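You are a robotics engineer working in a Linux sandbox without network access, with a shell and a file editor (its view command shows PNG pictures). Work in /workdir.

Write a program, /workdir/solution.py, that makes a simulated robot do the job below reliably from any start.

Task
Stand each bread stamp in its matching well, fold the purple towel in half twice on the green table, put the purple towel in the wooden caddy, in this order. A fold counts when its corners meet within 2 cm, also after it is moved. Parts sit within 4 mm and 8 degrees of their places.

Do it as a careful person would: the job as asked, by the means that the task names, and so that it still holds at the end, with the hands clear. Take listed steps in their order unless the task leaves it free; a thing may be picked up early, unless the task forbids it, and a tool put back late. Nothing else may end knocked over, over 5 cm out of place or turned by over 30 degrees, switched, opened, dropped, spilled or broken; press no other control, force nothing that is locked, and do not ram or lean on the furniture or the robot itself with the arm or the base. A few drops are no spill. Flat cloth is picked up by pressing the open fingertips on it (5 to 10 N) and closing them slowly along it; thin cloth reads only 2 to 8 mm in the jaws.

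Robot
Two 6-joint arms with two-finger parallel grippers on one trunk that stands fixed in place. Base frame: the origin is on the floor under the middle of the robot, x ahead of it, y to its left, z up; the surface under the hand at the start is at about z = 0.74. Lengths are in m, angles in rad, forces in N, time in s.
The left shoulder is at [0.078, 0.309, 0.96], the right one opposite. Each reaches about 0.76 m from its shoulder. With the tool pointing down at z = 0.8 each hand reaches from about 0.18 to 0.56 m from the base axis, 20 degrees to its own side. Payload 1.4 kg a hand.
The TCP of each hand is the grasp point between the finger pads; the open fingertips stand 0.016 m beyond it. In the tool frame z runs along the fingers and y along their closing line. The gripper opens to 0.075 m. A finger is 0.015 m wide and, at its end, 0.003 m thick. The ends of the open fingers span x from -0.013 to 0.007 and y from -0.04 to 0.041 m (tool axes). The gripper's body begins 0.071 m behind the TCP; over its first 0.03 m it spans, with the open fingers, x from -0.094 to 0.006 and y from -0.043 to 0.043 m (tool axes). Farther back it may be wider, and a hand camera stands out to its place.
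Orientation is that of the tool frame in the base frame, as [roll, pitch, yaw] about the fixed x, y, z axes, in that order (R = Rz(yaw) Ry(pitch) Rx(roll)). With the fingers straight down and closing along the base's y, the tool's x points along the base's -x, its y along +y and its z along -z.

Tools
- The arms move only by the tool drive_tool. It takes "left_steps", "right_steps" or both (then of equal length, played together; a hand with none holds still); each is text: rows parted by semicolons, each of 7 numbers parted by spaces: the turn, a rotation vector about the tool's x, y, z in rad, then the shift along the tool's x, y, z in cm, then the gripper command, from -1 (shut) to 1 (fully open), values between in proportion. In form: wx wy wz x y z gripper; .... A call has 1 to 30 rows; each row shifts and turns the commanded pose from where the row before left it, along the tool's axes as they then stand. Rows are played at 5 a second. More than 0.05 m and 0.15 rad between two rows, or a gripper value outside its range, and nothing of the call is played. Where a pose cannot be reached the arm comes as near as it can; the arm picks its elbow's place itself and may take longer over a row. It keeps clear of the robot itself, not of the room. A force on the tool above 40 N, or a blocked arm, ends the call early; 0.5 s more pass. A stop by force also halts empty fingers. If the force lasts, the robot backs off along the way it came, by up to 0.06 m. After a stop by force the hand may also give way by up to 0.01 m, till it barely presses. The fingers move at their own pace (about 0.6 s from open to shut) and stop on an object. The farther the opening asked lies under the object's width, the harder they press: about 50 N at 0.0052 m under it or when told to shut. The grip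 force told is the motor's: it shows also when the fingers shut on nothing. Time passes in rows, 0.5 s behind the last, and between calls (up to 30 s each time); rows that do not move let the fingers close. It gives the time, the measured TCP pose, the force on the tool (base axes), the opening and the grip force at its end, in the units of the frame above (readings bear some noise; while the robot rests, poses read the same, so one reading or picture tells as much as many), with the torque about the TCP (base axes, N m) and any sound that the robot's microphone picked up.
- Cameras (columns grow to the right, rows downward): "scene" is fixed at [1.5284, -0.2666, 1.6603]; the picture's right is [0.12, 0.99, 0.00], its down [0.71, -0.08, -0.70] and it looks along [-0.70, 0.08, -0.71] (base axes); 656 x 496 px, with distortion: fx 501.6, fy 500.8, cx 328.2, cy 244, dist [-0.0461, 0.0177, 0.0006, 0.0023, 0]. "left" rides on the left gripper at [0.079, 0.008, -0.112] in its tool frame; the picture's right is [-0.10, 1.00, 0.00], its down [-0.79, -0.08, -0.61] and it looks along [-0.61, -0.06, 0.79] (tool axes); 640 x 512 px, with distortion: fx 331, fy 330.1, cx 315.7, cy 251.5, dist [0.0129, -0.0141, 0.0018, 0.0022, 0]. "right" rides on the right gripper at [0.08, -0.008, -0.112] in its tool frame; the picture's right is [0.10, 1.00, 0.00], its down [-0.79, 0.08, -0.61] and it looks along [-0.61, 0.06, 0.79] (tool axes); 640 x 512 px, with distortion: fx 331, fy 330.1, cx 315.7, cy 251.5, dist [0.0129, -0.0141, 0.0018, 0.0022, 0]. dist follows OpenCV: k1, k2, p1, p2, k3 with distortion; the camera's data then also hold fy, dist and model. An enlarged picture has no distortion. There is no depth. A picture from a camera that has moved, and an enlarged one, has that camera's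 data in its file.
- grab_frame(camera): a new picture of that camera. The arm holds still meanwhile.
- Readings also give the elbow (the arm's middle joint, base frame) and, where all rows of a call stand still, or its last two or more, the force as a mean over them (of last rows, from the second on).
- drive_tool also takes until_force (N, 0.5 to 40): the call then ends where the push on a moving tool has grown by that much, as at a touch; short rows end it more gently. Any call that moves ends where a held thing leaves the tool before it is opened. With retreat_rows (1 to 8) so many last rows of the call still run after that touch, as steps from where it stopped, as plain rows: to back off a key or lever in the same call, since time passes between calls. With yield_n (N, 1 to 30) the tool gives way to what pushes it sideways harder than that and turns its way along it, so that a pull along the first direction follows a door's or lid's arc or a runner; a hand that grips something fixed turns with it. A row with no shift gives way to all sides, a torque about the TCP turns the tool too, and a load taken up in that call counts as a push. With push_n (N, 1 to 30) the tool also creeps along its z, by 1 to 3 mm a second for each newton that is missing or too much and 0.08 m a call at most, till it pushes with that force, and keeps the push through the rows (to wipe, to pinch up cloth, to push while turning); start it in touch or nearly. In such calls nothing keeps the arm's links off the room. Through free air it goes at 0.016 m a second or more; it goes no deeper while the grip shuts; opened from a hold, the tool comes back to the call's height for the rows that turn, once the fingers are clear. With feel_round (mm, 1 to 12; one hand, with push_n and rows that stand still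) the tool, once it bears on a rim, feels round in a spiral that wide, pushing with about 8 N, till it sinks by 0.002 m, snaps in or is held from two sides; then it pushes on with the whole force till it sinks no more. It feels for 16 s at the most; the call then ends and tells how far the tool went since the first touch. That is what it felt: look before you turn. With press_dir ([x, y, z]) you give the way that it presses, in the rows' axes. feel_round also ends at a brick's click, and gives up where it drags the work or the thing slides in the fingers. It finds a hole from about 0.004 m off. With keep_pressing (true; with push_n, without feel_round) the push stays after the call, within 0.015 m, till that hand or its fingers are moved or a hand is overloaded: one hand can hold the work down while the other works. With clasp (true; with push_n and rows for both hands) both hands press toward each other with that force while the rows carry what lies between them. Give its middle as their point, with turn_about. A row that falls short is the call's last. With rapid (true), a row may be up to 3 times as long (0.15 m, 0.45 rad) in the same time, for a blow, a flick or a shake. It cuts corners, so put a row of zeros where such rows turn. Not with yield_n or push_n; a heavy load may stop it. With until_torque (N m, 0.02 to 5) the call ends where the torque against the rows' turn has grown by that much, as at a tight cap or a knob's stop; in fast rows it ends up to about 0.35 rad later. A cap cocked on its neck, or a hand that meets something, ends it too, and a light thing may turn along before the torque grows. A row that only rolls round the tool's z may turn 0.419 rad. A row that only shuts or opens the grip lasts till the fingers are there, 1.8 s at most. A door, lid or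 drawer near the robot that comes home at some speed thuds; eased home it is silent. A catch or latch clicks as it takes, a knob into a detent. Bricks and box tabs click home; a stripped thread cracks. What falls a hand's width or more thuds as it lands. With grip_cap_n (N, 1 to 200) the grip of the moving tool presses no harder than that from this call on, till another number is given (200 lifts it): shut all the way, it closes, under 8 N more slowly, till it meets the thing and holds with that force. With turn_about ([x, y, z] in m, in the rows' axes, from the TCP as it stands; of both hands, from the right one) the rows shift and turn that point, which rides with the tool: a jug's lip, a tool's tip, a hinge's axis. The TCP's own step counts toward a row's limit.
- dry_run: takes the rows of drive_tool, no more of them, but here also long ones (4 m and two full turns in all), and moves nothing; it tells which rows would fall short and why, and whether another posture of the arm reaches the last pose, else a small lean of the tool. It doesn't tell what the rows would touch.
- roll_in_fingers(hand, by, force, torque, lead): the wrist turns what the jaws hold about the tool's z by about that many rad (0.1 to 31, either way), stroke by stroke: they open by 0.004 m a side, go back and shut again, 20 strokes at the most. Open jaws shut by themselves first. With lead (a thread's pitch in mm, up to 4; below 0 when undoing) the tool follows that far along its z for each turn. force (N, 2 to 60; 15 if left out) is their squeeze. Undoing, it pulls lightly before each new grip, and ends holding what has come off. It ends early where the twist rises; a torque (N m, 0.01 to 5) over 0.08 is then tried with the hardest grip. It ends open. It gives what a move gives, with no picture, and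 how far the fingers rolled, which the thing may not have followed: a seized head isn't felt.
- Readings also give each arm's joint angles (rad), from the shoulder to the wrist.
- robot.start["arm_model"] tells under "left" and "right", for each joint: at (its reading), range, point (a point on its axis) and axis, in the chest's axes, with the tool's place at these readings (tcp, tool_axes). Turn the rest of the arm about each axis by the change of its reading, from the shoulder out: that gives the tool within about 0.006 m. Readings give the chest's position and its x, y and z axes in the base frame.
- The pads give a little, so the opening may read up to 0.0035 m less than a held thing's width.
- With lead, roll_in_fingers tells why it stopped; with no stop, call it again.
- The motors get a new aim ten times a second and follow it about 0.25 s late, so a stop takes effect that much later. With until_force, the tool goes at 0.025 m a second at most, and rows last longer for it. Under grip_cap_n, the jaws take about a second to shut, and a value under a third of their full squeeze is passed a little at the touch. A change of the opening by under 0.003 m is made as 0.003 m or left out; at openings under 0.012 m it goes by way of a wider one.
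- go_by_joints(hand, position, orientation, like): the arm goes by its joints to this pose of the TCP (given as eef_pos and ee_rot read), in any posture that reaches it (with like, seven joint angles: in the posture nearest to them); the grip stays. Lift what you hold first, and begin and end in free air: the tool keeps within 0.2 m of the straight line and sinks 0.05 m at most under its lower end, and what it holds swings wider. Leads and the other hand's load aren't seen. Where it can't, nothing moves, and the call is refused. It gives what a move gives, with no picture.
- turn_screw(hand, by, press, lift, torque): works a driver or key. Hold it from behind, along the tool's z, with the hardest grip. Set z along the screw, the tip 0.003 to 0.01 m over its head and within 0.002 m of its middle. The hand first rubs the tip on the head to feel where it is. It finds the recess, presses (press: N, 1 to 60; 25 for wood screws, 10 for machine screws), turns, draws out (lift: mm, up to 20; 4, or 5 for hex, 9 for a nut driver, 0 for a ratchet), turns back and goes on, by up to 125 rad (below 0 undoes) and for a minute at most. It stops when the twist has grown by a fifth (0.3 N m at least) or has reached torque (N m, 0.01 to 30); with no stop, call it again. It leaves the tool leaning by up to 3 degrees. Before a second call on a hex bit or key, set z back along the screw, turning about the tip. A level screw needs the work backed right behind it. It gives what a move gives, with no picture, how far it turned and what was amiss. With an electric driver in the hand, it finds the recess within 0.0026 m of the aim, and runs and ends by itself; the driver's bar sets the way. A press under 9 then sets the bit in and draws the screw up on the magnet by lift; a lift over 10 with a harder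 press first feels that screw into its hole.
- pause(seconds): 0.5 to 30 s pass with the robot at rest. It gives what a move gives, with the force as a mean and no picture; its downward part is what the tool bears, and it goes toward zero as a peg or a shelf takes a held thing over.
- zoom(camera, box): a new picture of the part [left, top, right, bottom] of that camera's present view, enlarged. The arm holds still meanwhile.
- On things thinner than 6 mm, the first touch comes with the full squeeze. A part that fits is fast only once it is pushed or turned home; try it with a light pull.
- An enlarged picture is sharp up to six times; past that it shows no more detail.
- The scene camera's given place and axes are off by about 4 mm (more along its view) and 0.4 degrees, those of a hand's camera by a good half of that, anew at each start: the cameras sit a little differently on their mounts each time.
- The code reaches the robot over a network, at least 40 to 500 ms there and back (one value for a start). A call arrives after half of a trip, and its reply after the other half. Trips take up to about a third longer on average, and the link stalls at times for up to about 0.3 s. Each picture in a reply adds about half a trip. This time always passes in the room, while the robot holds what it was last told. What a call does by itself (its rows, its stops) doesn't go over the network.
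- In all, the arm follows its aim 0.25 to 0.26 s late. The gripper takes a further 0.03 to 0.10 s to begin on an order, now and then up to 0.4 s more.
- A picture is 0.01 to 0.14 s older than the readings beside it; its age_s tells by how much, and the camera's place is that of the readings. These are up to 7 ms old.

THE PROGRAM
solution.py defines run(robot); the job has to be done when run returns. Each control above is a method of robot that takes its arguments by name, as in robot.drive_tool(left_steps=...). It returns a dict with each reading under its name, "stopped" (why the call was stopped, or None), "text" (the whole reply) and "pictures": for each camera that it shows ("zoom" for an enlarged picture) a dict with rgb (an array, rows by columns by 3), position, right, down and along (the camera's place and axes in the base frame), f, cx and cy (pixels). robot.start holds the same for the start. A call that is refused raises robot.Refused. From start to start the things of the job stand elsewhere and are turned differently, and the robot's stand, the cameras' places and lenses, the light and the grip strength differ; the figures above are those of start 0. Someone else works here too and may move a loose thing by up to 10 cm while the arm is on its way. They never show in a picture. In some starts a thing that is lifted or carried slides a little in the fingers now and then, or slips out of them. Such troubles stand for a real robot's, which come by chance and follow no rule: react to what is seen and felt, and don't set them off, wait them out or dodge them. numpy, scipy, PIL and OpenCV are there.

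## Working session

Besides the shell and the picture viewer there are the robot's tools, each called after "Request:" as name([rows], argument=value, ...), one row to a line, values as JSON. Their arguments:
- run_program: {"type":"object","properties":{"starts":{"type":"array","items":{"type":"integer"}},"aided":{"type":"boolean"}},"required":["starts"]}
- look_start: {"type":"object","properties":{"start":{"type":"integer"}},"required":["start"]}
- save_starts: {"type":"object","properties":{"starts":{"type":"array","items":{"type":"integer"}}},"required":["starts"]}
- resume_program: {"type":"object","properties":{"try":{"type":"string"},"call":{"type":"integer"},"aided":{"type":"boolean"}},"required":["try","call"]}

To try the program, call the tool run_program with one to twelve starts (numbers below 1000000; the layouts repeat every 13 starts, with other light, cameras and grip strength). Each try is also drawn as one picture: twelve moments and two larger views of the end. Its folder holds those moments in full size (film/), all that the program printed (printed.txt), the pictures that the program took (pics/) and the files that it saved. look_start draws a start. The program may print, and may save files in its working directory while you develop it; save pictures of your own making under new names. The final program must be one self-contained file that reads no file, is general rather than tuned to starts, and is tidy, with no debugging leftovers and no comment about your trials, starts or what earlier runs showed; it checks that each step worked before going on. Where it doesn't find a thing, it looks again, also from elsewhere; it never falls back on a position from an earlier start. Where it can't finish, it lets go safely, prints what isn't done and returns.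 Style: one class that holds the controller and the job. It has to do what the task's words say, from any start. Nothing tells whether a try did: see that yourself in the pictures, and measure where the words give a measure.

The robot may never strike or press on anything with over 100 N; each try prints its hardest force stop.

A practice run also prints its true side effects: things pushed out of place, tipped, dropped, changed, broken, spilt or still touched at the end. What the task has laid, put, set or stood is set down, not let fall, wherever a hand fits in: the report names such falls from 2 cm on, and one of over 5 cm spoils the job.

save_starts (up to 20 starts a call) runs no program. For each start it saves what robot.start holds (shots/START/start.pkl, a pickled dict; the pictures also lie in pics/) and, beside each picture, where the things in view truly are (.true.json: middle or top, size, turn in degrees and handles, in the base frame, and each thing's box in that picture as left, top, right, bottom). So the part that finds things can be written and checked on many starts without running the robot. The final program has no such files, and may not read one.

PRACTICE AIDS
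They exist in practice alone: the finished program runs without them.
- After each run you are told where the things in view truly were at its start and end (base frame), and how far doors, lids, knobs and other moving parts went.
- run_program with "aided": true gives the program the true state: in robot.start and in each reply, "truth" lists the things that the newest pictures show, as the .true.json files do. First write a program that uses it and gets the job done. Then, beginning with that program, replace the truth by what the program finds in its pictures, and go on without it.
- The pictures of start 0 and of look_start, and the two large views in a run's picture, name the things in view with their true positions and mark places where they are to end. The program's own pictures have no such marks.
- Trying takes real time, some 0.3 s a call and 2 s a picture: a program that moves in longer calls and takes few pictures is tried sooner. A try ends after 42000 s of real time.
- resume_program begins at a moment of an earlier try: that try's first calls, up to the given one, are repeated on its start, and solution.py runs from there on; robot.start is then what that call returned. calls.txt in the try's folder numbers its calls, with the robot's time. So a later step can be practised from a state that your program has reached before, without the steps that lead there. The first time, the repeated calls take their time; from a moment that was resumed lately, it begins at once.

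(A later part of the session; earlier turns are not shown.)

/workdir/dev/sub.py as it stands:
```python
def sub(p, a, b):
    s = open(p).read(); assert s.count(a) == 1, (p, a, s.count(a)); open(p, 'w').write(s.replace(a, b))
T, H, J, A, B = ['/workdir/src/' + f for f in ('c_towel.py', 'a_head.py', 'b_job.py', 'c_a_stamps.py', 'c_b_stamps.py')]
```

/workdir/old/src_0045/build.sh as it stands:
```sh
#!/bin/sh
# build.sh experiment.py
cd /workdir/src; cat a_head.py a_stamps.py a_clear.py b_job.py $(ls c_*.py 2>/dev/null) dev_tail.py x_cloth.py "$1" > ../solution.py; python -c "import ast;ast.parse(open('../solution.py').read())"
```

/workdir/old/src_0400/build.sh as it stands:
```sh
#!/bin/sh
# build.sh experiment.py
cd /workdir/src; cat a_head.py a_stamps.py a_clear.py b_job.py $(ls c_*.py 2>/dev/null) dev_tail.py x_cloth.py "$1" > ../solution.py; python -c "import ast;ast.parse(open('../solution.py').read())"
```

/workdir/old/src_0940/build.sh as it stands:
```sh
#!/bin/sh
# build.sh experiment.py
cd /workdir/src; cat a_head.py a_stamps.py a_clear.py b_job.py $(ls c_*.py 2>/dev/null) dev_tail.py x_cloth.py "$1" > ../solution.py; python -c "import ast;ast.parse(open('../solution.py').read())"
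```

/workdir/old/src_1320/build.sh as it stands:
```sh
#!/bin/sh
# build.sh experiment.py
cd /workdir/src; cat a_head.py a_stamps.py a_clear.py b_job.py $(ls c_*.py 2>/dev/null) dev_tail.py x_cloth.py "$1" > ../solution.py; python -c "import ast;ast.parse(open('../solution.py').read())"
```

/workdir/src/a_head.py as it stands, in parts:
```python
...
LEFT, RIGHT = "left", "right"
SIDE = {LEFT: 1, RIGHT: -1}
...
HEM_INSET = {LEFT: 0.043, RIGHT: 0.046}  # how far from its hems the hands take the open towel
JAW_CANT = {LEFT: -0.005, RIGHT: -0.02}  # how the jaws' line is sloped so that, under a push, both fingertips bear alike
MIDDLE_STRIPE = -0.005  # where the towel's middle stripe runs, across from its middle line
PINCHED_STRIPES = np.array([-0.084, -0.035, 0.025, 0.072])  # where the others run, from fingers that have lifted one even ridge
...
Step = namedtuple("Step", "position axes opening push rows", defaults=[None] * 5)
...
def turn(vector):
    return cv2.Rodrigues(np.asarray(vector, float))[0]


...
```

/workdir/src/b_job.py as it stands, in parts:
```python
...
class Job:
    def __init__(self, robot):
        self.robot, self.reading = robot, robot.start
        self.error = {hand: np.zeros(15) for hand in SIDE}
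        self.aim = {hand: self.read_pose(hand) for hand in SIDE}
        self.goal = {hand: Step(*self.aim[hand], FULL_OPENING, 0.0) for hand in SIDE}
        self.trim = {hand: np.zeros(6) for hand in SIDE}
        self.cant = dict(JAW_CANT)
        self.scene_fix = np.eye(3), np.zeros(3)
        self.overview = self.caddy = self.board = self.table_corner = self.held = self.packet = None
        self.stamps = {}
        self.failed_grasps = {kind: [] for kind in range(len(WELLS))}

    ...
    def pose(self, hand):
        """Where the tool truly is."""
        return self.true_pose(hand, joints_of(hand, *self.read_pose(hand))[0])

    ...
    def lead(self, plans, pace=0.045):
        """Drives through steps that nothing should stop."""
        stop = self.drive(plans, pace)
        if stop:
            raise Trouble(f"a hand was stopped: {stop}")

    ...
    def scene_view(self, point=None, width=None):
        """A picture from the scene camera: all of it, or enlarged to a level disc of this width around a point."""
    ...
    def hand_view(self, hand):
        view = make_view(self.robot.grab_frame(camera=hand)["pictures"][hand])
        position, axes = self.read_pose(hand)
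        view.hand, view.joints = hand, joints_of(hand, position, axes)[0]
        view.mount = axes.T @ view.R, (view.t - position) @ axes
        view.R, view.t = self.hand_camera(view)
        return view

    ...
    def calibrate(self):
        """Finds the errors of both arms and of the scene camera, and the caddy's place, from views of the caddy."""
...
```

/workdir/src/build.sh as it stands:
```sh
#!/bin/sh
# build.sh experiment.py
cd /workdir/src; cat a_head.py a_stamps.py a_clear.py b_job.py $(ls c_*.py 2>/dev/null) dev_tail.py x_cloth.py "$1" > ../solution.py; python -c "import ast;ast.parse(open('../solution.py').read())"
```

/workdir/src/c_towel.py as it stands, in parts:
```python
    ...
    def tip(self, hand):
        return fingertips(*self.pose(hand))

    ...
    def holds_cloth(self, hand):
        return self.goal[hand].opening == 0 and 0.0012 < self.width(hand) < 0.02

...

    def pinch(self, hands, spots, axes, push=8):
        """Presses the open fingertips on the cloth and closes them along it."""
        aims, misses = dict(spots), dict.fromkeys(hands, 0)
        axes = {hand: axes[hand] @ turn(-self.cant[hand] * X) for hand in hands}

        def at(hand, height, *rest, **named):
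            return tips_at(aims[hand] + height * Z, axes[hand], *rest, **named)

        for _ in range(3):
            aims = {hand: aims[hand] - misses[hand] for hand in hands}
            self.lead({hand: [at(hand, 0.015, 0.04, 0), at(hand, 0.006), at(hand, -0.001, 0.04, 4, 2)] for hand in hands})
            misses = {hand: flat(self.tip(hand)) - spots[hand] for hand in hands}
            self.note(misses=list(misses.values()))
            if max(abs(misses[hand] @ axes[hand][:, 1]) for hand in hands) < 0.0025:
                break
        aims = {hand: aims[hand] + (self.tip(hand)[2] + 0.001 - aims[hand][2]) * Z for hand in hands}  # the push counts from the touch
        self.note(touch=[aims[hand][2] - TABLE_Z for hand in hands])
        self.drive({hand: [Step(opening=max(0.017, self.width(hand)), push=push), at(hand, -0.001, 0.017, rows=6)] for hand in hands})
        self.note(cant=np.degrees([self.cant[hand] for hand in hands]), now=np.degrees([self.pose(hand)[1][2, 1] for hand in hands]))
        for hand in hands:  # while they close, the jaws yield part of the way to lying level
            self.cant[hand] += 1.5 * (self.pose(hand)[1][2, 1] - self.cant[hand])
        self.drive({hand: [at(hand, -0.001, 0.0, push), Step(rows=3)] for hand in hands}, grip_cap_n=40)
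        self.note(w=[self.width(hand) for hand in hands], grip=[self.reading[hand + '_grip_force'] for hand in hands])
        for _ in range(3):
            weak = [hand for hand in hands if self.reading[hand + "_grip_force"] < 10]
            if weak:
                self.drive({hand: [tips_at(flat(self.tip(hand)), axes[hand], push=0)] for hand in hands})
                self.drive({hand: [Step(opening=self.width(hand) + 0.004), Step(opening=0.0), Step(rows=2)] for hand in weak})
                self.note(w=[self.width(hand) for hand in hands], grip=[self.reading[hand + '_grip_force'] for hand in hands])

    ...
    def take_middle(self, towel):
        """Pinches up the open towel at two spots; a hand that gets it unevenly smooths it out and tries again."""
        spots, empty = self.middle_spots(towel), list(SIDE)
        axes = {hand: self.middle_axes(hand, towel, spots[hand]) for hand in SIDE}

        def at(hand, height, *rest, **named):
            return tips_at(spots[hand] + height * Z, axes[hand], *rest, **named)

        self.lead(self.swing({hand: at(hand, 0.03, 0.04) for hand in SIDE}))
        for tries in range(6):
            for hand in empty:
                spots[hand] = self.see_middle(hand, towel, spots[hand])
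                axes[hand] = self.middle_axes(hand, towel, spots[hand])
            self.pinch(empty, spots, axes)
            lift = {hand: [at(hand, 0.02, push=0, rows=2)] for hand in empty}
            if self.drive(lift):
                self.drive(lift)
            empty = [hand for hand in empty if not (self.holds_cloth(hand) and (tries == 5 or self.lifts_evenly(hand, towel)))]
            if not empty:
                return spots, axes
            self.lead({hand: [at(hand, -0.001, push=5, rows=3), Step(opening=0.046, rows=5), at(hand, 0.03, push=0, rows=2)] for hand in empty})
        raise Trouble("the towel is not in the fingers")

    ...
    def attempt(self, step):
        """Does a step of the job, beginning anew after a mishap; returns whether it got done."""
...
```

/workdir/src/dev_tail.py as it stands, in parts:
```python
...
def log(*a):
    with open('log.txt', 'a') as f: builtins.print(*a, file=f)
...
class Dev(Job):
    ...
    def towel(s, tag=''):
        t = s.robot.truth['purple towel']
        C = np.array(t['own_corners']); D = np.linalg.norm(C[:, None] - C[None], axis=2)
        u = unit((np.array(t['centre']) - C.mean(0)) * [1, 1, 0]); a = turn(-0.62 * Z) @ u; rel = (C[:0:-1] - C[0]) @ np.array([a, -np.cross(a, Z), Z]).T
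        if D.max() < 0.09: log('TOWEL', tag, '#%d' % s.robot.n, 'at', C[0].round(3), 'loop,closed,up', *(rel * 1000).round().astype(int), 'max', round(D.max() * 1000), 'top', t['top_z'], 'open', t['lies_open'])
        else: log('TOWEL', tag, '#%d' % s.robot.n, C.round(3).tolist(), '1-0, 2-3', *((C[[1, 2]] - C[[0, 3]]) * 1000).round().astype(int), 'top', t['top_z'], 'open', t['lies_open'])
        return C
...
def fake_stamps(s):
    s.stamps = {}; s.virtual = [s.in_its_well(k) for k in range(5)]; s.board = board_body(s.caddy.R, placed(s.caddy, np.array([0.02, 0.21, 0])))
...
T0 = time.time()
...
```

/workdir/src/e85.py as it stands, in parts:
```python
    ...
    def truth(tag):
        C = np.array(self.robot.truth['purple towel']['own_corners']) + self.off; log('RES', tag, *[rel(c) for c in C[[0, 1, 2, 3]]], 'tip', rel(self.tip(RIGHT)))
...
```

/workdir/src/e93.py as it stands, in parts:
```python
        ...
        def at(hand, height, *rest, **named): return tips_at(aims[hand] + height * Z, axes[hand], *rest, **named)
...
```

```bash
cd /workdir; for d in runs/187_*; do echo == $d; grep "RES\|TEXT\|real" $d/log.txt | tr -s ' '; grep -A30 Traceback $d/printed.txt | tail -3; done
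```

```text
== runs/187_start1017
RES level 0.025 [ 13. -14.]
RES level -0.025 [-30. -49.]
RES 0.0 [ -9. -26.] [ -2. -19.] | l [-70. 31.] [ 7. -7.] tip 1.4 | r [-66. 34.] [ 5. -5.] tip 2.3
RES -0.012 [-10. -37.] [ -7. -26.] | l [-69. 31.] [ 8. -5.] tip 1.8 | r [-66. 33.] [ 1. -5.] tip 2.7
RES 0.012 [ -2. -18.] [ 2. -15.] | l [-69. 31.] [ 8. -7.] tip 0.1 | r [-66. 32.] [ 8. -6.] tip 0.8
RES -0.024 [-23. -49.] [-16. -39.] | l [-67. 32.] [ 2. -5.] tip 2.5 | r [-64. 33.] [-4. -3.] tip 2.6
RES 0.024 [ 6. -9.] [ 3. -14.] | l [-70. 28.] [ 5. 40.] tip -0.8 | r [-66. 32.] [ 6. -6.] tip -1.2
 TEXT 75 left hand out of reach, approached as far as the arm can: row 1 (row 1: the arm can't take that pose from this posture; short by 0.0 m and 0.07 rad)
RES -0.036 [ -5. -74.] [ 2. -55.] | l [-72. 69.] [ 6. -5.] tip 0.4 | r [-65. 32.] [-1. -0.] tip 5.6
real 999.9044620990753
== runs/187_start1024
RES level 0.025 [ 6. -7.]
RES level -0.025 [-17. -47.]
RES 0.0 [ -5. -32.] [ -3. -21.] | l [-46. 32.] [ 6. -8.] tip -1.1 | r [-68. 33.] [-0. -7.] tip 2.4
RES -0.012 [-13. -35.] [-11. -26.] | l [-45. 32.] [ 8. -6.] tip 1.9 | r [-68. 33.] [-3. -6.] tip 1.7
RES 0.012 [ 0. -19.] [ 0. -15.] | l [-44. 31.] [ 6. -9.] tip -0.6 | r [-69. 31.] [10. -6.] tip 1.8
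RES -0.024 [-26. -51.] [-15. -37.] | l [-42. 31.] [ 4. -5.] tip 2.7 | r [-65. 33.] [-2. -5.] tip 3.1
RES 0.024 [ 4. -13.] [ 1. -9.] | l [-44. 32.] [ 4. -11.] tip -0.9 | r [-65. 33.] [ 8. -8.] tip -0.3
RES -0.036 [-35. -56.] [-30. -51.] | l [-44. 76.] [ 0. -51.] tip 2.2 | r [-62. 34.] [-3. -5.] tip 2.0
real 861.786212682724
== runs/187_start1031
RES level 0.025 [10. -7.]
RES level -0.025 [-18. -44.]
RES 0.0 [ -4. -30.] [ -2. -21.] | l [-66. 33.] [ 6. -7.] tip 0.2 | r [-62. 36.] [ 4. -5.] tip 3.3
RES -0.012 [-16. -31.] [-11. -23.] | l [-65. 34.] [ 2. -5.] tip 2.0 | r [-61. 36.] [ 2. -6.] tip 2.3
RES 0.012 [ 0. -16.] [ 2. -16.] | l [-69. 33.] [ 7. -7.] tip -1.2 | r [-60. 37.] [ 6. -7.] tip -0.4
RES -0.024 [-28. -49.] [-18. -37.] | l [-65. 34.] [-0. -3.] tip 2.3 | r [-58. 36.] [-2. -5.] tip 2.6
RES 0.024 [10. -7.] [ 7. -11.] | l [-66. 34.] [ 5. -6.] tip -0.5 | r [-60. 35.] [ 5. -5.] tip -1.3
RES -0.036 [-34. -59.] [-30. -51.] | l [-63. 36.] [-0. -4.] tip 2.0 | r [-58. 37.] [-1. -3.] tip 3.1
real 1001.296464920044
== runs/187_start1036
RES level 0.025 [ 4. -10.]
RES level -0.025 [ -8. -52.]
RES 0.0 [ -4. -33.] [ 3. -22.] | l [-49. 23.] [ 8. 46.] tip 1.1 | r [-70. 30.] [ 0. -6.] tip 2.9
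RES -0.012 [ -9. -43.] [ -8. -24.] | l [-46. 77.] [ 8. -53.] tip 0.6 | r [-69. 75.] [ 0. -50.] tip 3.6
RES 0.012 [ 2. -19.] [ -1. -17.] | l [-47. 75.] [ 6. -7.] tip -0.7 | r [-68. 31.] [10. -8.] tip 1.2
RES -0.024 [-18. -49.] [ -6. -36.] | l [-45. 33.] [ 4. -7.] tip 1.7 | r [-66. 32.] [-3. -4.] tip 3.4
RES 0.024 [ 7. -6.] [ 6. -7.] | l [-46. 75.] [ 6. -8.] tip -1.2 | r [-67. 29.] [8. 0.] tip -0.5
RES -0.036 [-31. -64.] [-23. -50.] | l [-43. 32.] [-0. -6.] tip 1.7 | r [-64. 32.] [-4. -5.] tip 3.8
real 1005.6015174388885
== runs/187_start1038
RES level 0.025 [12. -7.]
RES level -0.025 [-19. -47.]
RES 0.0 [ -5. -24.] [ -1. -21.] | l [-68. 32.] [ 6. -8.] tip 0.2 | r [-65. 35.] [ 5. -6.] tip 1.9
RES -0.012 [ -9. -37.] [ -9. -23.] | l [-66. 33.] [ 8. -6.] tip 1.3 | r [-65. 79.] [ -2. -50.] tip 2.5
 TEXT 51 right hand out of reach, approached as far as the arm can: row 1 (row 1: the arm can't take that pose from this posture; short by 0.0 m and 0.052 rad)
RES 0.012 [-4. 19.] [-3. 11.] | l [-65. 76.] [ 4. -54.] tip -0.9 | r [-71. 26.] [3. 2.] tip -3.0
 TEXT 59 right hand out of reach, approached as far as the arm can: row 1 (row 1: the arm can't take that pose from this posture; short by 0.0 m and 0.07 rad)
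RES -0.024 [-20. -0.] [-21. -8.] | l [-68. 67.] [ 7. -3.] tip 1.5 | r [-72. 70.] [ 4. -9.] tip -2.5
RES 0.024 [-1. 62.] [-12. 43.] | l [-70. 65.] [ 3. -7.] tip -2.1 | r [-69. 66.] [ 3. -42.] tip -3.8
RES -0.036 [-29. 7.] [-25. -8.] | l [-68. 66.] [10. -0.] tip 4.1 | r [-66. 70.] [ 2. -5.] tip -3.8
real 845.8191955089569
== runs/187_start1039
RES level 0.025 [ 6. -4.]
RES level -0.025 [-16. -48.]
RES 0.0 [ -3. -24.] [ -3. -18.] | l [-49. 33.] [ 6. -8.] tip -0.1 | r [-70. 74.] [ 8. -50.] tip 1.2
RES -0.012 [-11. -35.] [ -5. -28.] | l [-47. 33.] [ 7. -7.] tip 0.3 | r [-67. 75.] [ 6. -49.] tip 1.9
RES 0.012 [ 0. -18.] [ -2. -22.] | l [-48. 32.] [ 7. -8.] tip -0.0 | r [-67. 75.] [ 6. -50.] tip -1.1
RES -0.024 [-24. -44.] [-20. -39.] | l [-44. 31.] [ 4. -6.] tip 2.1 | r [-62. 33.] [-5. -6.] tip 2.4
RES 0.024 [ 5. -4.] [ 4. -11.] | l [-43. 31.] [ 7. -8.] tip 0.1 | r [-66. 76.] [ 6. -44.] tip -2.3
RES -0.036 [-33. -51.] [-25. -42.] | l [-40. 30.] [ 2. -5.] tip 2.4 | r [-60. 36.] [-2. -4.] tip 2.6
real 886.0671854019165
```

```bash
cd /workdir; grep -h caddy_share runs/183_start1024/log.txt | cut -c1-100; echo; awk '/fold_lengthwise/{f=1} /stow_towel/{f=0} f' runs/186_start1040/log.txt | tr -s ' ' | sed -z 's/\]\n \[/] [/g' | grep -v "routes\|misses" | cut -c1-170; echo; awk '/fold_across/{f=1} /== stand/{f=0} f' runs/186_start1037/log.txt | tr -s ' ' | grep -v "routes\|misses" | cut -c1-170
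```

```text
  note #20 caddy_share 0.7509 moved [ 0.     -0.0001  0.    ] shift [0 0] score 0.9257000088691711
  note #23 caddy_share 0.9665 moved [-0.0002 -0.      0.    ] shift [0 0] score 0.914900004863739
  note #86 caddy_share 0.977 moved [-0.0002 -0.0001  0.    ] shift [0 0] score 0.9010999798774719
  note #144 caddy_share 0.9674 moved [-0.0001 -0.0001  0.    ] shift [0 0] score 0.8849999904632568
  note #231 caddy_share 0.9699 moved [ 0.0001 -0.      0.    ] shift [0 0] score 0.8737999796867371
  note #244 caddy_share 0.9641 moved [-0.0002 -0.0001  0.    ] shift [0 0] score 0.8841999769210815

===== fold_lengthwise 129 t 250.5 real 978
 note #130 lean 3.1416
 note #130 slide [ 0. 0. -1.] jaws [0.15 0.9887 0. ] shift [-0.06 0.096 0. ] angle 0
 note #136 lean 0.38
 note #138 across 0.0085 along -0.0099 stripes [-0.0987 -0.0465 0.0045 0.0553 0.1055]
 note #139 across -0.0085 along 0.0086 stripes [-0.061 -0.0102 0.041 0.0908]
 note #142 touch [0.0057 0.0017]
 note #143 cant [-0.2865 -1.1459] now [-0.1601 -1.1216]
 note #144 w [0.002 0.002] grip [49.9 50.3]
 note #146 up [-0.0877 -0.036 -0.0035 0.025 0.0735 0.1233] w 0.002 lean 0.4447 room 0.1253
 note #147 up [-0.0885 -0.0362 0.001 0.0255 0.0758 0.125 ] w 0.002 lean 0.0148 room 0.8802
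 note #148 w [0.002 0.002] grip [50.5 49.9]
===== fold_across 151 t 298.1 real 1325
 note #154 rough [ 0.3626 -0.5507 0.74 ] side [ 0.2816 -0.513 0.74 ] hem [ 0.3545 -0.5436 0.74 ] edge [ 0.3545 -0.6354 0.74 ]
 note #154 length 0.465 breadth 0.1535 angle -0.029 short 0.1093 aside -0.0044
 note #154 slide [ 0. 0. -1.] jaws [1. 0. 0.] shift [ 0.0078 -0.1094 0. ] angle -0.029
 note #157 lack 0.0044
 note #158 lack 0.0
 note #163 rough [ 0.3661 -0.658 0.74 ] side [ 0.2891 -0.618 0.74 ] hem [ 0.3611 -0.652 0.74 ] edge [ 0.3611 -0.6339 0.74 ]
 note #163 length 0.465 breadth 0.1532 angle -0.0003 short -0.0006 aside -0.0009
 note #167 rough [ 0.3661 -0.658 0.74 ] side [ 0.2891 -0.618 0.74 ] hem [ 0.3611 -0.651 0.74 ] edge [ 0.3611 -0.6335 0.74 ]
0.6300000000000003 #169 r t 333.3 [ 0.3507 -0.6134 0.7437] err [ 1.4 1.2 -0. ] [-0.4 0.3 -0.1] dq [ 6. -11. 18. -20. 5. 14.] F [-2.1, 6.3, 0.8] w 0.0718 0.3
PRINT Stopped: the towel is not in the fingers.
 note #177 rough [ 0.3687 -0.6669 0.74 ] side [ 0.2907 -0.6275 0.74 ] hem [ 0.3629 -0.654 0.74 ] edge [ 0.3629 -0.6344 0.74 ]
 note #177 length 0.465 breadth 0.1545 angle -0.0077 short -0.0021 aside 0.0017
 note #181 rough [ 0.3687 -0.6669 0.74 ] side [ 0.2908 -0.6275 0.74 ] hem [ 0.363 -0.653 0.74 ] edge [ 0.363 -0.6336 0.74 ]
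0.6500000000000004 #183 r t 360.6 [ 0.3522 -0.6131 0.7443] err [1.4 1.8 0.8] [-0.5 0.4 0.1] dq [ 7. -16. 23. -21. 8. 13.] F [-2.2, 6.4, 2.3] w 0.0722 0.1
PRINT Stopped: the towel is not in the fingers.
 note #189 length 0.465 breadth 0.1546 angle -0.0127 short -0.0266 aside 0.0037
 note #189 slide [ 0. 0. -1.] jaws [1. 0. 0.] shift [-0.0021 0.0266 0. ] angle -0.0127
 note #192 lack 0.0033
 note #193 lack -0.0007
 note #198 rough [ 0.3645 -0.6685 0.74 ] side [ 0.2856 -0.6279 0.74 ] hem [ 0.3574 -0.6516 0.74 ] edge [ 0.3574 -0.6341 0.74 ]
 note #198 length 0.465 breadth 0.1555 angle 0.0077 short 0.0001 aside -0.0025
 note #202 rough [ 0.3645 -0.6685 0.74 ] side [ 0.2865 -0.6279 0.74 ] hem [ 0.3583 -0.6506 0.74 ] edge [ 0.3583 -0.6338 0.74 ]
0.6300000000000003 #204 r t 400.9 [ 0.3456 -0.6158 0.7471] err [ 0.1 -1. 3.4] [-1. -0.1 -0.1] dq [ 1. -26. 29. -25. 6. 6.] F [-2.0, 5.6, 0.8] w 0.0722 0.1
 note #209 bite 0.0174 aside 0.0728 tail [ 0.2896 -0.2021 0.74 ] drawn 0.0001 w 0.0023
 note #210 miss [-0.0014 -0.0001 0.0189] w 0.0023

===== fold_across 157 t 297.6 real 1247
 note #160 rough [ 0.4222 -0.4588 0.74 ] side [ 0.3414 -0.4202 0.74 ] hem [ 0.414 -0.4518 0.74 ] edge [ 0.414 -0.5309 0.74 ]
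 note #160 length 0.465 breadth 0.1576 angle -0.0172 short 0.0966 aside 0.0004
 note #160 slide [ 0. 0. -1.] jaws [1. 0. 0.] shift [ 0.0016 -0.0967 0. ] angle -0.0172
 note #163 lack 0.0046
 note #164 lack -0.0024
 note #169 rough [ 0.4249 -0.5574 0.74 ] side [ 0.3469 -0.5176 0.74 ] hem [ 0.419 -0.5474 0.74 ] edge [ 0.419 -0.5298 0.74 ]
 note #169 length 0.465 breadth 0.1573 angle -0.0035 short -0.0001 aside 0.0031
 note #173 rough [ 0.4249 -0.5574 0.74 ] side [ 0.346 -0.5176 0.74 ] hem [ 0.4181 -0.5484 0.74 ] edge [ 0.4181 -0.5305 0.74 ]
0.33000000000000007 #175 r t 330.0 [ 0.4139 -0.5132 0.7484] err [ 3. -0.8 2.4] [-0.3 -0. 0.2] dq [ 5. 3. -19. 11. 4. 2.] F [-5.3, 6.3, 2.6] w 0.0721 0.0
 note #180 bite 0.0176 aside 0.075 tail [ 0.3461 -0.0897 0.74 ] drawn -0.002 w 0.0024
 note #181 miss [ 0.0025 -0.001 0.0204] w 0.0024
===== stow_towel 184 t 348.2 real 1556
 note #185 length 0.2423 breadth 0.1621 miss [-0.0394 -0.1431 0. ] angle 1.6708
 note #185 slide [ 0. 0. -1.] jaws [0.4646 0.8855 0. ] shift [0.0394 0.1431 0. ] angle 1.7308
 note #191 length 0.2422 breadth 0.1638 miss [-0.0059 -0.0132 0. ] angle 0.083
 note #194 rough [ 0.3404 -0.0635 0.74 ] side [ 0.3722 -0.1635 0.74 ] hem [ 0.3496 -0.1065 0.74 ] edge [ 0.3206 -0.1065 0.74 ]
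 note #194 length 0.2422 breadth 0.1637 angle 0.0826 short 0.0465 aside 0.0033
 note #194 slide [ 0.3894 0. -0.9211] jaws [0. 1. 0.] shift [-0.0496 0.0127 0. ] angle 0.0826
 note #197 lack 0.0117
 note #198 lack 0.0001
 note #203 rough [ 0.2967 -0.063 0.74 ] side [ 0.3391 -0.156 0.74 ] hem [ 0.3034 -0.1019 0.74 ] edge [ 0.3203 -0.1019 0.74 ]
 note #203 length 0.2362 breadth 0.1625 angle -0.0262 short 0.0006 aside 0.0027
 note #204 caddy_share 0.851 moved [ 0.0002 -0.0001 0. ] shift [0 0] score 0.6183000206947327
0.27 #206 l t 397.1 [ 0.3359 -0.0971 0.7497] err [-1.5 -2.4 3.3] [-0.2 0.7 -0.1] dq [ 1. -9. -10. 25. -11. 8.] F [-0.8, 1.3, 3.3] w 0.0721 0.8
 note #215 length 0.23 breadth 0.1619 miss [0.0006 0.0008 0. ] angle 0.0096 jut [-0.0216 -0.0131]
```

```bash
cd /workdir; cat > /tmp/p.py <<'EOF'
exec(open('/workdir/dev/sub.py').read())
sub(H, """JAW_CANT = {LEFT: -0.005, RIGHT: -0.02}  # how the jaws' line is sloped so that, under a push, both fingertips bear alike
""", "")
sub(J, """        self.cant = dict(JAW_CANT)
""", "")
sub(T, """    def pinch(self, hands, spots, axes, push=8):
        \"\"\"Presses the open fingertips on the cloth and closes them along it.\"\"\"
""", """    def pinch(self, hands, spots, axes, cant, push=8):
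        \"\"\"Presses the open fingertips on the cloth, with the jaws' line sloped by cant, and closes them along it.\"\"\"
""")
sub(T, "turn(-self.cant[hand] * X)", "turn(cant * X)")
sub(T, """        self.note(cant=np.degrees([self.cant[hand] for hand in hands]), now=np.degrees([self.pose(hand)[1][2, 1] for hand in hands]))
        for hand in hands:  # while they close, the jaws yield part of the way to lying level
            self.cant[hand] += 1.5 * (self.pose(hand)[1][2, 1] - self.cant[hand])
""", """        self.note(cant=cant, now=[self.pose(hand)[1][2, 1] for hand in hands])
""")
sub(T, """        for tries in range(6):
            for hand in empty:""", """        for tries, cant in enumerate((0, 0.01, -0.01, 0.02, -0.02, 0)):  # both fingertips have to bear
            for hand in empty:""")
sub(T, "self.pinch(empty, spots, axes)", "self.pinch(empty, spots, axes, cant)")
sub(T, """            self.lead({hand: [at(hand, -0.001, push=5, rows=3), Step(opening=0.046, rows=5), at(hand, 0.03, push=0, rows=2)] for hand in empty})
""", """            smoothing = {hand: [at(hand, -0.001, push=5, rows=3), Step(opening=0.046, rows=5)] for hand in empty if self.holds_cloth(hand)}
            if smoothing:
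                self.lead(smoothing)
            self.lead({hand: [at(hand, 0.03, 0.046, 0, rows=2)] for hand in empty})
""")
EOF
python /tmp/p.py; cat > src/e94.py <<'EOF'
def _raw3(j, tag, p):
    if tag == 'RES shut':
        h = min(SIDE, key=j.width); Dev.show0(j, h, tag='RES shut')
        if h == RIGHT: j.hand_view(h); j.scene_view(np.array(p, float), 0.25)
    if tag in ('RES B', 'RES over', 'RES low', 'RES down'):
        j.scene_view(np.array(p, float) + 0.05 * Y * (tag != 'RES B'), 0.45)
        C = np.array(j.robot.truth['purple towel']['own_corners']) + j.off
        if tag == 'RES B': log(tag, '#%d' % j.robot.n, *((C - p) * 1000).round().astype(int), 'tip', ((j.tip(RIGHT) - p) * 1000).round())
        else: j.towel(tag)
Dev.raw = _raw3
Dev.show0 = Dev.show
def _show(j, h, tag=''):
    Dev.show0(j, h, tag='RES low %.2f' % tag)
    if h == RIGHT: j.hand_view(h)
Dev.show = _show
def run(robot):
    j = Dev(robot); j.calibrate(); fake_stamps(j)
    for step in (j.fold_lengthwise, j.fold_across, j.stow_towel):
        j.attempt(step)
    log('real', time.time() - T0)
EOF
sh src/build.sh e94.py
```

```text
(no output)
```

Request:
run_program(starts=[1040,1053,1036,1024,1037,1038], aided=true)

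```text
start 1040: the program ran to its end; ended at 323 s after 159 calls; force stops 0; side effects: none; picture: runs/188_start1040/film.png
truly, at the start (base frame, m): wooden caddy middle [0.476, 0.097, 0.755], turned 89.0 degrees; smallest bread stamp middle [0.487, 0.3, 0.796], turned 90.0 degrees; small bread stamp middle [0.647, 0.314, 0.796], turned 8.0 degrees; medium bread stamp middle [0.314, 0.441, 0.757], turned -160.0 degrees; large bread stamp middle [0.426, 0.3, 0.796], turned 90.0 degrees; largest bread stamp middle [0.559, 0.333, 0.796], turned -11.0 degrees; purple towel middle [0.459, -0.414, 0.74], its own corners [[0.664, -0.215, 0.741], [0.353, -0.155, 0.742], [0.262, -0.606, 0.741], [0.573, -0.655, 0.715]], 100% lying open; green table top [0.67, -0.03, 0.74], turned 90.0 degrees; wooden caddy top [0.476, 0.061, 0.748], turned 89.0 degrees; stamp board middle [0.49, 0.3, 0.745], turned 90.0 degrees
truly, at the end (base frame, m): wooden caddy middle [0.476, 0.097, 0.755], turned 89.0 degrees; smallest bread stamp middle [0.487, 0.3, 0.796], turned 90.0 degrees; small bread stamp middle [0.647, 0.314, 0.796], turned 8.0 degrees; medium bread stamp middle [0.314, 0.441, 0.757], turned -160.0 degrees; large bread stamp middle [0.426, 0.3, 0.796], turned 90.0 degrees; largest bread stamp middle [0.559, 0.333, 0.796], turned -11.0 degrees; purple towel middle [0.482, 0.062, 0.752], its own corners [[0.375, -0.004, 0.749], [0.375, -0.011, 0.75], [0.365, -0.006, 0.751], [0.367, -0.012, 0.754]], 27% lying open; green table top [0.67, -0.03, 0.74], turned 90.0 degrees; wooden caddy top [0.476, 0.061, 0.748], turned 89.0 degrees; stamp board middle [0.49, 0.3, 0.745], turned 90.0 degrees
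truly, parts that move: noodle machine crank turns from 0 (shut) to 360 (open) degrees: -0 at the start, -0 to -0 on the way, -0 at the end
Stopped: the towel is not in the fingers.
Stopped: the towel is not in the fingers.

start 1053: the program ran to its end; ended at 226 s after 118 calls; force stops 0; side effects: none; picture: runs/188_start1053/film.png
truly, at the start (base frame, m): wooden caddy middle [0.476, 0.097, 0.755], turned 89.0 degrees; smallest bread stamp middle [0.487, 0.3, 0.796], turned 90.0 degrees; small bread stamp middle [0.647, 0.314, 0.796], turned 8.0 degrees; medium bread stamp middle [0.314, 0.441, 0.757], turned -160.0 degrees; large bread stamp middle [0.426, 0.3, 0.796], turned 90.0 degrees; largest bread stamp middle [0.559, 0.333, 0.796], turned -11.0 degrees; purple towel middle [0.459, -0.414, 0.74], its own corners [[0.664, -0.215, 0.741], [0.353, -0.155, 0.742], [0.262, -0.606, 0.741], [0.573, -0.655, 0.715]], 100% lying open; green table top [0.67, -0.03, 0.74], turned 90.0 degrees; wooden caddy top [0.476, 0.061, 0.748], turned 89.0 degrees; stamp board middle [0.49, 0.3, 0.745], turned 90.0 degrees
truly, at the end (base frame, m): wooden caddy middle [0.476, 0.097, 0.755], turned 89.0 degrees; smallest bread stamp middle [0.487, 0.3, 0.796], turned 90.0 degrees; small bread stamp middle [0.647, 0.314, 0.796], turned 8.0 degrees; medium bread stamp middle [0.314, 0.441, 0.757], turned -160.0 degrees; large bread stamp middle [0.426, 0.3, 0.796], turned 90.0 degrees; largest bread stamp middle [0.559, 0.333, 0.796], turned -11.0 degrees; purple towel middle [0.477, 0.063, 0.752], its own corners [[0.369, -0.01, 0.749], [0.372, -0.017, 0.75], [0.37, -0.014, 0.751], [0.373, -0.018, 0.755]], 26% lying open; green table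 top [0.67, -0.03, 0.74], turned 90.0 degrees; wooden caddy top [0.476, 0.061, 0.748], turned 89.0 degrees; stamp board middle [0.49, 0.3, 0.745], turned 90.0 degrees
truly, parts that move: noodle machine crank turns from 0 (shut) to 360 (open) degrees: -0 at the start, -0 to -0 on the way, -0 at the end

start 1036: the program ran to its end; ended at 230 s after 108 calls; force stops 0; side effects: none; picture: runs/188_start1036/film.png
truly, at the start (base frame, m): wooden caddy middle [0.52, 0.19, 0.755], turned 90.0 degrees; smallest bread stamp middle [0.471, 0.505, 0.754], turned -179.0 degrees; small bread stamp middle [0.665, 0.386, 0.796], turned -93.0 degrees; medium bread stamp middle [0.406, 0.4, 0.796], turned 90.0 degrees; large bread stamp middle [0.482, 0.37, 0.796], turned 176.0 degrees; largest bread stamp middle [0.574, 0.397, 0.796], turned -87.0 degrees; purple towel middle [0.511, -0.349, 0.738], its own corners [[0.709, -0.145, 0.741], [0.397, -0.094, 0.742], [0.321, -0.546, 0.73], [0.633, -0.539, 0.675]], 96% lying open; green table top [0.72, 0.07, 0.74], turned 90.0 degrees; wooden caddy top [0.52, 0.154, 0.748], turned 90.0 degrees; stamp board middle [0.54, 0.4, 0.745], turned 90.0 degrees
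truly, at the end (base frame, m): wooden caddy middle [0.549, 0.196, 0.755], turned 90.0 degrees; smallest bread stamp middle [0.471, 0.505, 0.754], turned -179.0 degrees; small bread stamp middle [0.665, 0.386, 0.796], turned -93.0 degrees; medium bread stamp middle [0.406, 0.4, 0.796], turned 90.0 degrees; large bread stamp middle [0.482, 0.37, 0.796], turned 176.0 degrees; largest bread stamp middle [0.574, 0.397, 0.796], turned -87.0 degrees; purple towel middle [0.548, 0.156, 0.752], its own corners [[0.441, 0.078, 0.749], [0.439, 0.075, 0.751], [0.441, 0.082, 0.752], [0.443, 0.077, 0.754]], 27% lying open; green table top [0.72, 0.07, 0.74], turned 90.0 degrees; wooden caddy top [0.549, 0.16, 0.748], turned 90.0 degrees; stamp board middle [0.54, 0.4, 0.745], turned 90.0 degrees
truly, parts that move: noodle machine crank turns from 0 (shut) to 360 (open) degrees: -0 at the start, -0 to -0 on the way, -0 at the end

start 1024: the program ran to its end; ended at 195 s after 105 calls; force stops 0; side effects: none; picture: runs/188_start1024/film.png
truly, at the start (base frame, m): wooden caddy middle [0.52, 0.19, 0.755], turned 90.0 degrees; smallest bread stamp middle [0.747, 0.448, 0.754], turned -86.0 degrees; small bread stamp middle [0.683, 0.369, 0.796], turned -169.0 degrees; medium bread stamp middle [0.367, 0.536, 0.757], turned -117.0 degrees; large bread stamp middle [0.476, 0.4, 0.796], turned 90.0 degrees; largest bread stamp middle [0.589, 0.459, 0.792], turned 58.0 degrees; purple towel middle [0.504, -0.321, 0.74], its own corners [[0.63, -0.064, 0.741], [0.316, -0.112, 0.742], [0.384, -0.554, 0.713], [0.697, -0.521, 0.741]], 100% lying open; green table top [0.72, 0.07, 0.74], turned 90.0 degrees; wooden caddy top [0.52, 0.154, 0.748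], turned 90.0 degrees; stamp board middle [0.54, 0.4, 0.745], turned 90.0 degrees
truly, at the end (base frame, m): wooden caddy middle [0.466, 0.195, 0.755], turned 90.0 degrees; smallest bread stamp middle [0.747, 0.448, 0.754], turned -86.0 degrees; small bread stamp middle [0.683, 0.369, 0.796], turned -169.0 degrees; medium bread stamp middle [0.367, 0.536, 0.757], turned -117.0 degrees; large bread stamp middle [0.476, 0.4, 0.796], turned 90.0 degrees; largest bread stamp middle [0.589, 0.459, 0.792], turned 58.0 degrees; purple towel middle [0.473, 0.155, 0.752], its own corners [[0.368, 0.08, 0.749], [0.364, 0.076, 0.751], [0.367, 0.077, 0.752], [0.37, 0.072, 0.755]], 26% lying open; green table top [0.72, 0.07, 0.74], turned 90.0 degrees; wooden caddy top [0.466, 0.159, 0.748], turned 90.0 degrees; stamp board middle [0.54, 0.4, 0.745], turned 90.0 degrees
truly, parts that move: noodle machine crank turns from 0 (shut) to 360 (open) degrees: -0 at the start, -0 to -0 on the way, -0 at the end

start 1037: the program ran to its end; ended at 216 s after 108 calls; force stops 0; side effects: none; picture: runs/188_start1037/film.png
truly, at the start (base frame, m): wooden caddy middle [0.52, 0.19, 0.755], turned 90.0 degrees; smallest bread stamp middle [0.747, 0.448, 0.754], turned -86.0 degrees; small bread stamp middle [0.683, 0.369, 0.796], turned -169.0 degrees; medium bread stamp middle [0.367, 0.536, 0.757], turned -117.0 degrees; large bread stamp middle [0.476, 0.4, 0.796], turned 90.0 degrees; largest bread stamp middle [0.589, 0.459, 0.792], turned 58.0 degrees; purple towel middle [0.504, -0.321, 0.74], its own corners [[0.63, -0.064, 0.741], [0.316, -0.112, 0.742], [0.384, -0.554, 0.713], [0.697, -0.521, 0.741]], 100% lying open; green table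 top [0.72, 0.07, 0.74], turned 90.0 degrees; wooden caddy top [0.52, 0.154, 0.748], turned 90.0 degrees; stamp board middle [0.54, 0.4, 0.745], turned 90.0 degrees
truly, at the end (base frame, m): wooden caddy middle [0.52, 0.19, 0.755], turned 90.0 degrees; smallest bread stamp middle [0.747, 0.448, 0.754], turned -86.0 degrees; small bread stamp middle [0.683, 0.369, 0.796], turned -169.0 degrees; medium bread stamp middle [0.367, 0.536, 0.757], turned -117.0 degrees; large bread stamp middle [0.476, 0.4, 0.796], turned 90.0 degrees; largest bread stamp middle [0.589, 0.459, 0.792], turned 58.0 degrees; purple towel middle [0.522, 0.155, 0.752], its own corners [[0.419, 0.072, 0.749], [0.42, 0.067, 0.75], [0.422, 0.069, 0.752], [0.426, 0.064, 0.755]], 26% lying open; green table top [0.72, 0.07, 0.74], turned 90.0 degrees; wooden caddy top [0.52, 0.154, 0.748], turned 90.0 degrees; stamp board middle [0.54, 0.4, 0.745], turned 90.0 degrees
truly, parts that move: noodle machine crank turns from 0 (shut) to 360 (open) degrees: -0 at the start, -0 to -0 on the way, -0 at the end

start 1038: the program ran to its end; ended at 197 s after 107 calls; force stops 0; side effects: none; picture: runs/188_start1038/film.png
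truly, at the start (base frame, m): wooden caddy middle [0.52, 0.19, 0.755], turned 90.0 degrees; smallest bread stamp middle [0.531, 0.396, 0.796], turned 90.0 degrees; small bread stamp middle [0.661, 0.51, 0.756], turned -175.0 degrees; medium bread stamp middle [0.385, 0.414, 0.796], turned -115.0 degrees; large bread stamp middle [0.47, 0.396, 0.796], turned 90.0 degrees; largest bread stamp middle [0.593, 0.374, 0.796], turned -87.0 degrees; purple towel middle [0.479, -0.318, 0.74], its own corners [[0.659, -0.096, 0.741], [0.343, -0.072, 0.742], [0.307, -0.532, 0.741], [0.622, -0.553, 0.73]], 100% lying open; green table top [0.72, 0.07, 0.74], turned 90.0 degrees; wooden caddy top [0.52, 0.154, 0.748], turned 90.0 degrees; stamp board middle [0.534, 0.396, 0.745], turned 90.0 degrees
truly, at the end (base frame, m): wooden caddy middle [0.52, 0.19, 0.755], turned 90.0 degrees; smallest bread stamp middle [0.531, 0.396, 0.796], turned 90.0 degrees; small bread stamp middle [0.661, 0.51, 0.756], turned -175.0 degrees; medium bread stamp middle [0.385, 0.414, 0.796], turned -115.0 degrees; large bread stamp middle [0.47, 0.396, 0.796], turned 90.0 degrees; largest bread stamp middle [0.593, 0.374, 0.796], turned -87.0 degrees; purple towel middle [0.522, 0.15, 0.755], its own corners [[0.41, 0.089, 0.749], [0.414, 0.077, 0.75], [0.415, 0.079, 0.751], [0.42, 0.074, 0.754]], 26% lying open; green table top [0.72, 0.07, 0.74], turned 90.0 degrees; wooden caddy top [0.52, 0.154, 0.748], turned 90.0 degrees; stamp board middle [0.534, 0.396, 0.745], turned 90.0 degrees
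truly, parts that move: noodle machine crank turns from 0 (shut) to 360 (open) degrees: -0 at the start, -0 to -0 on the way, -0 at the end
```

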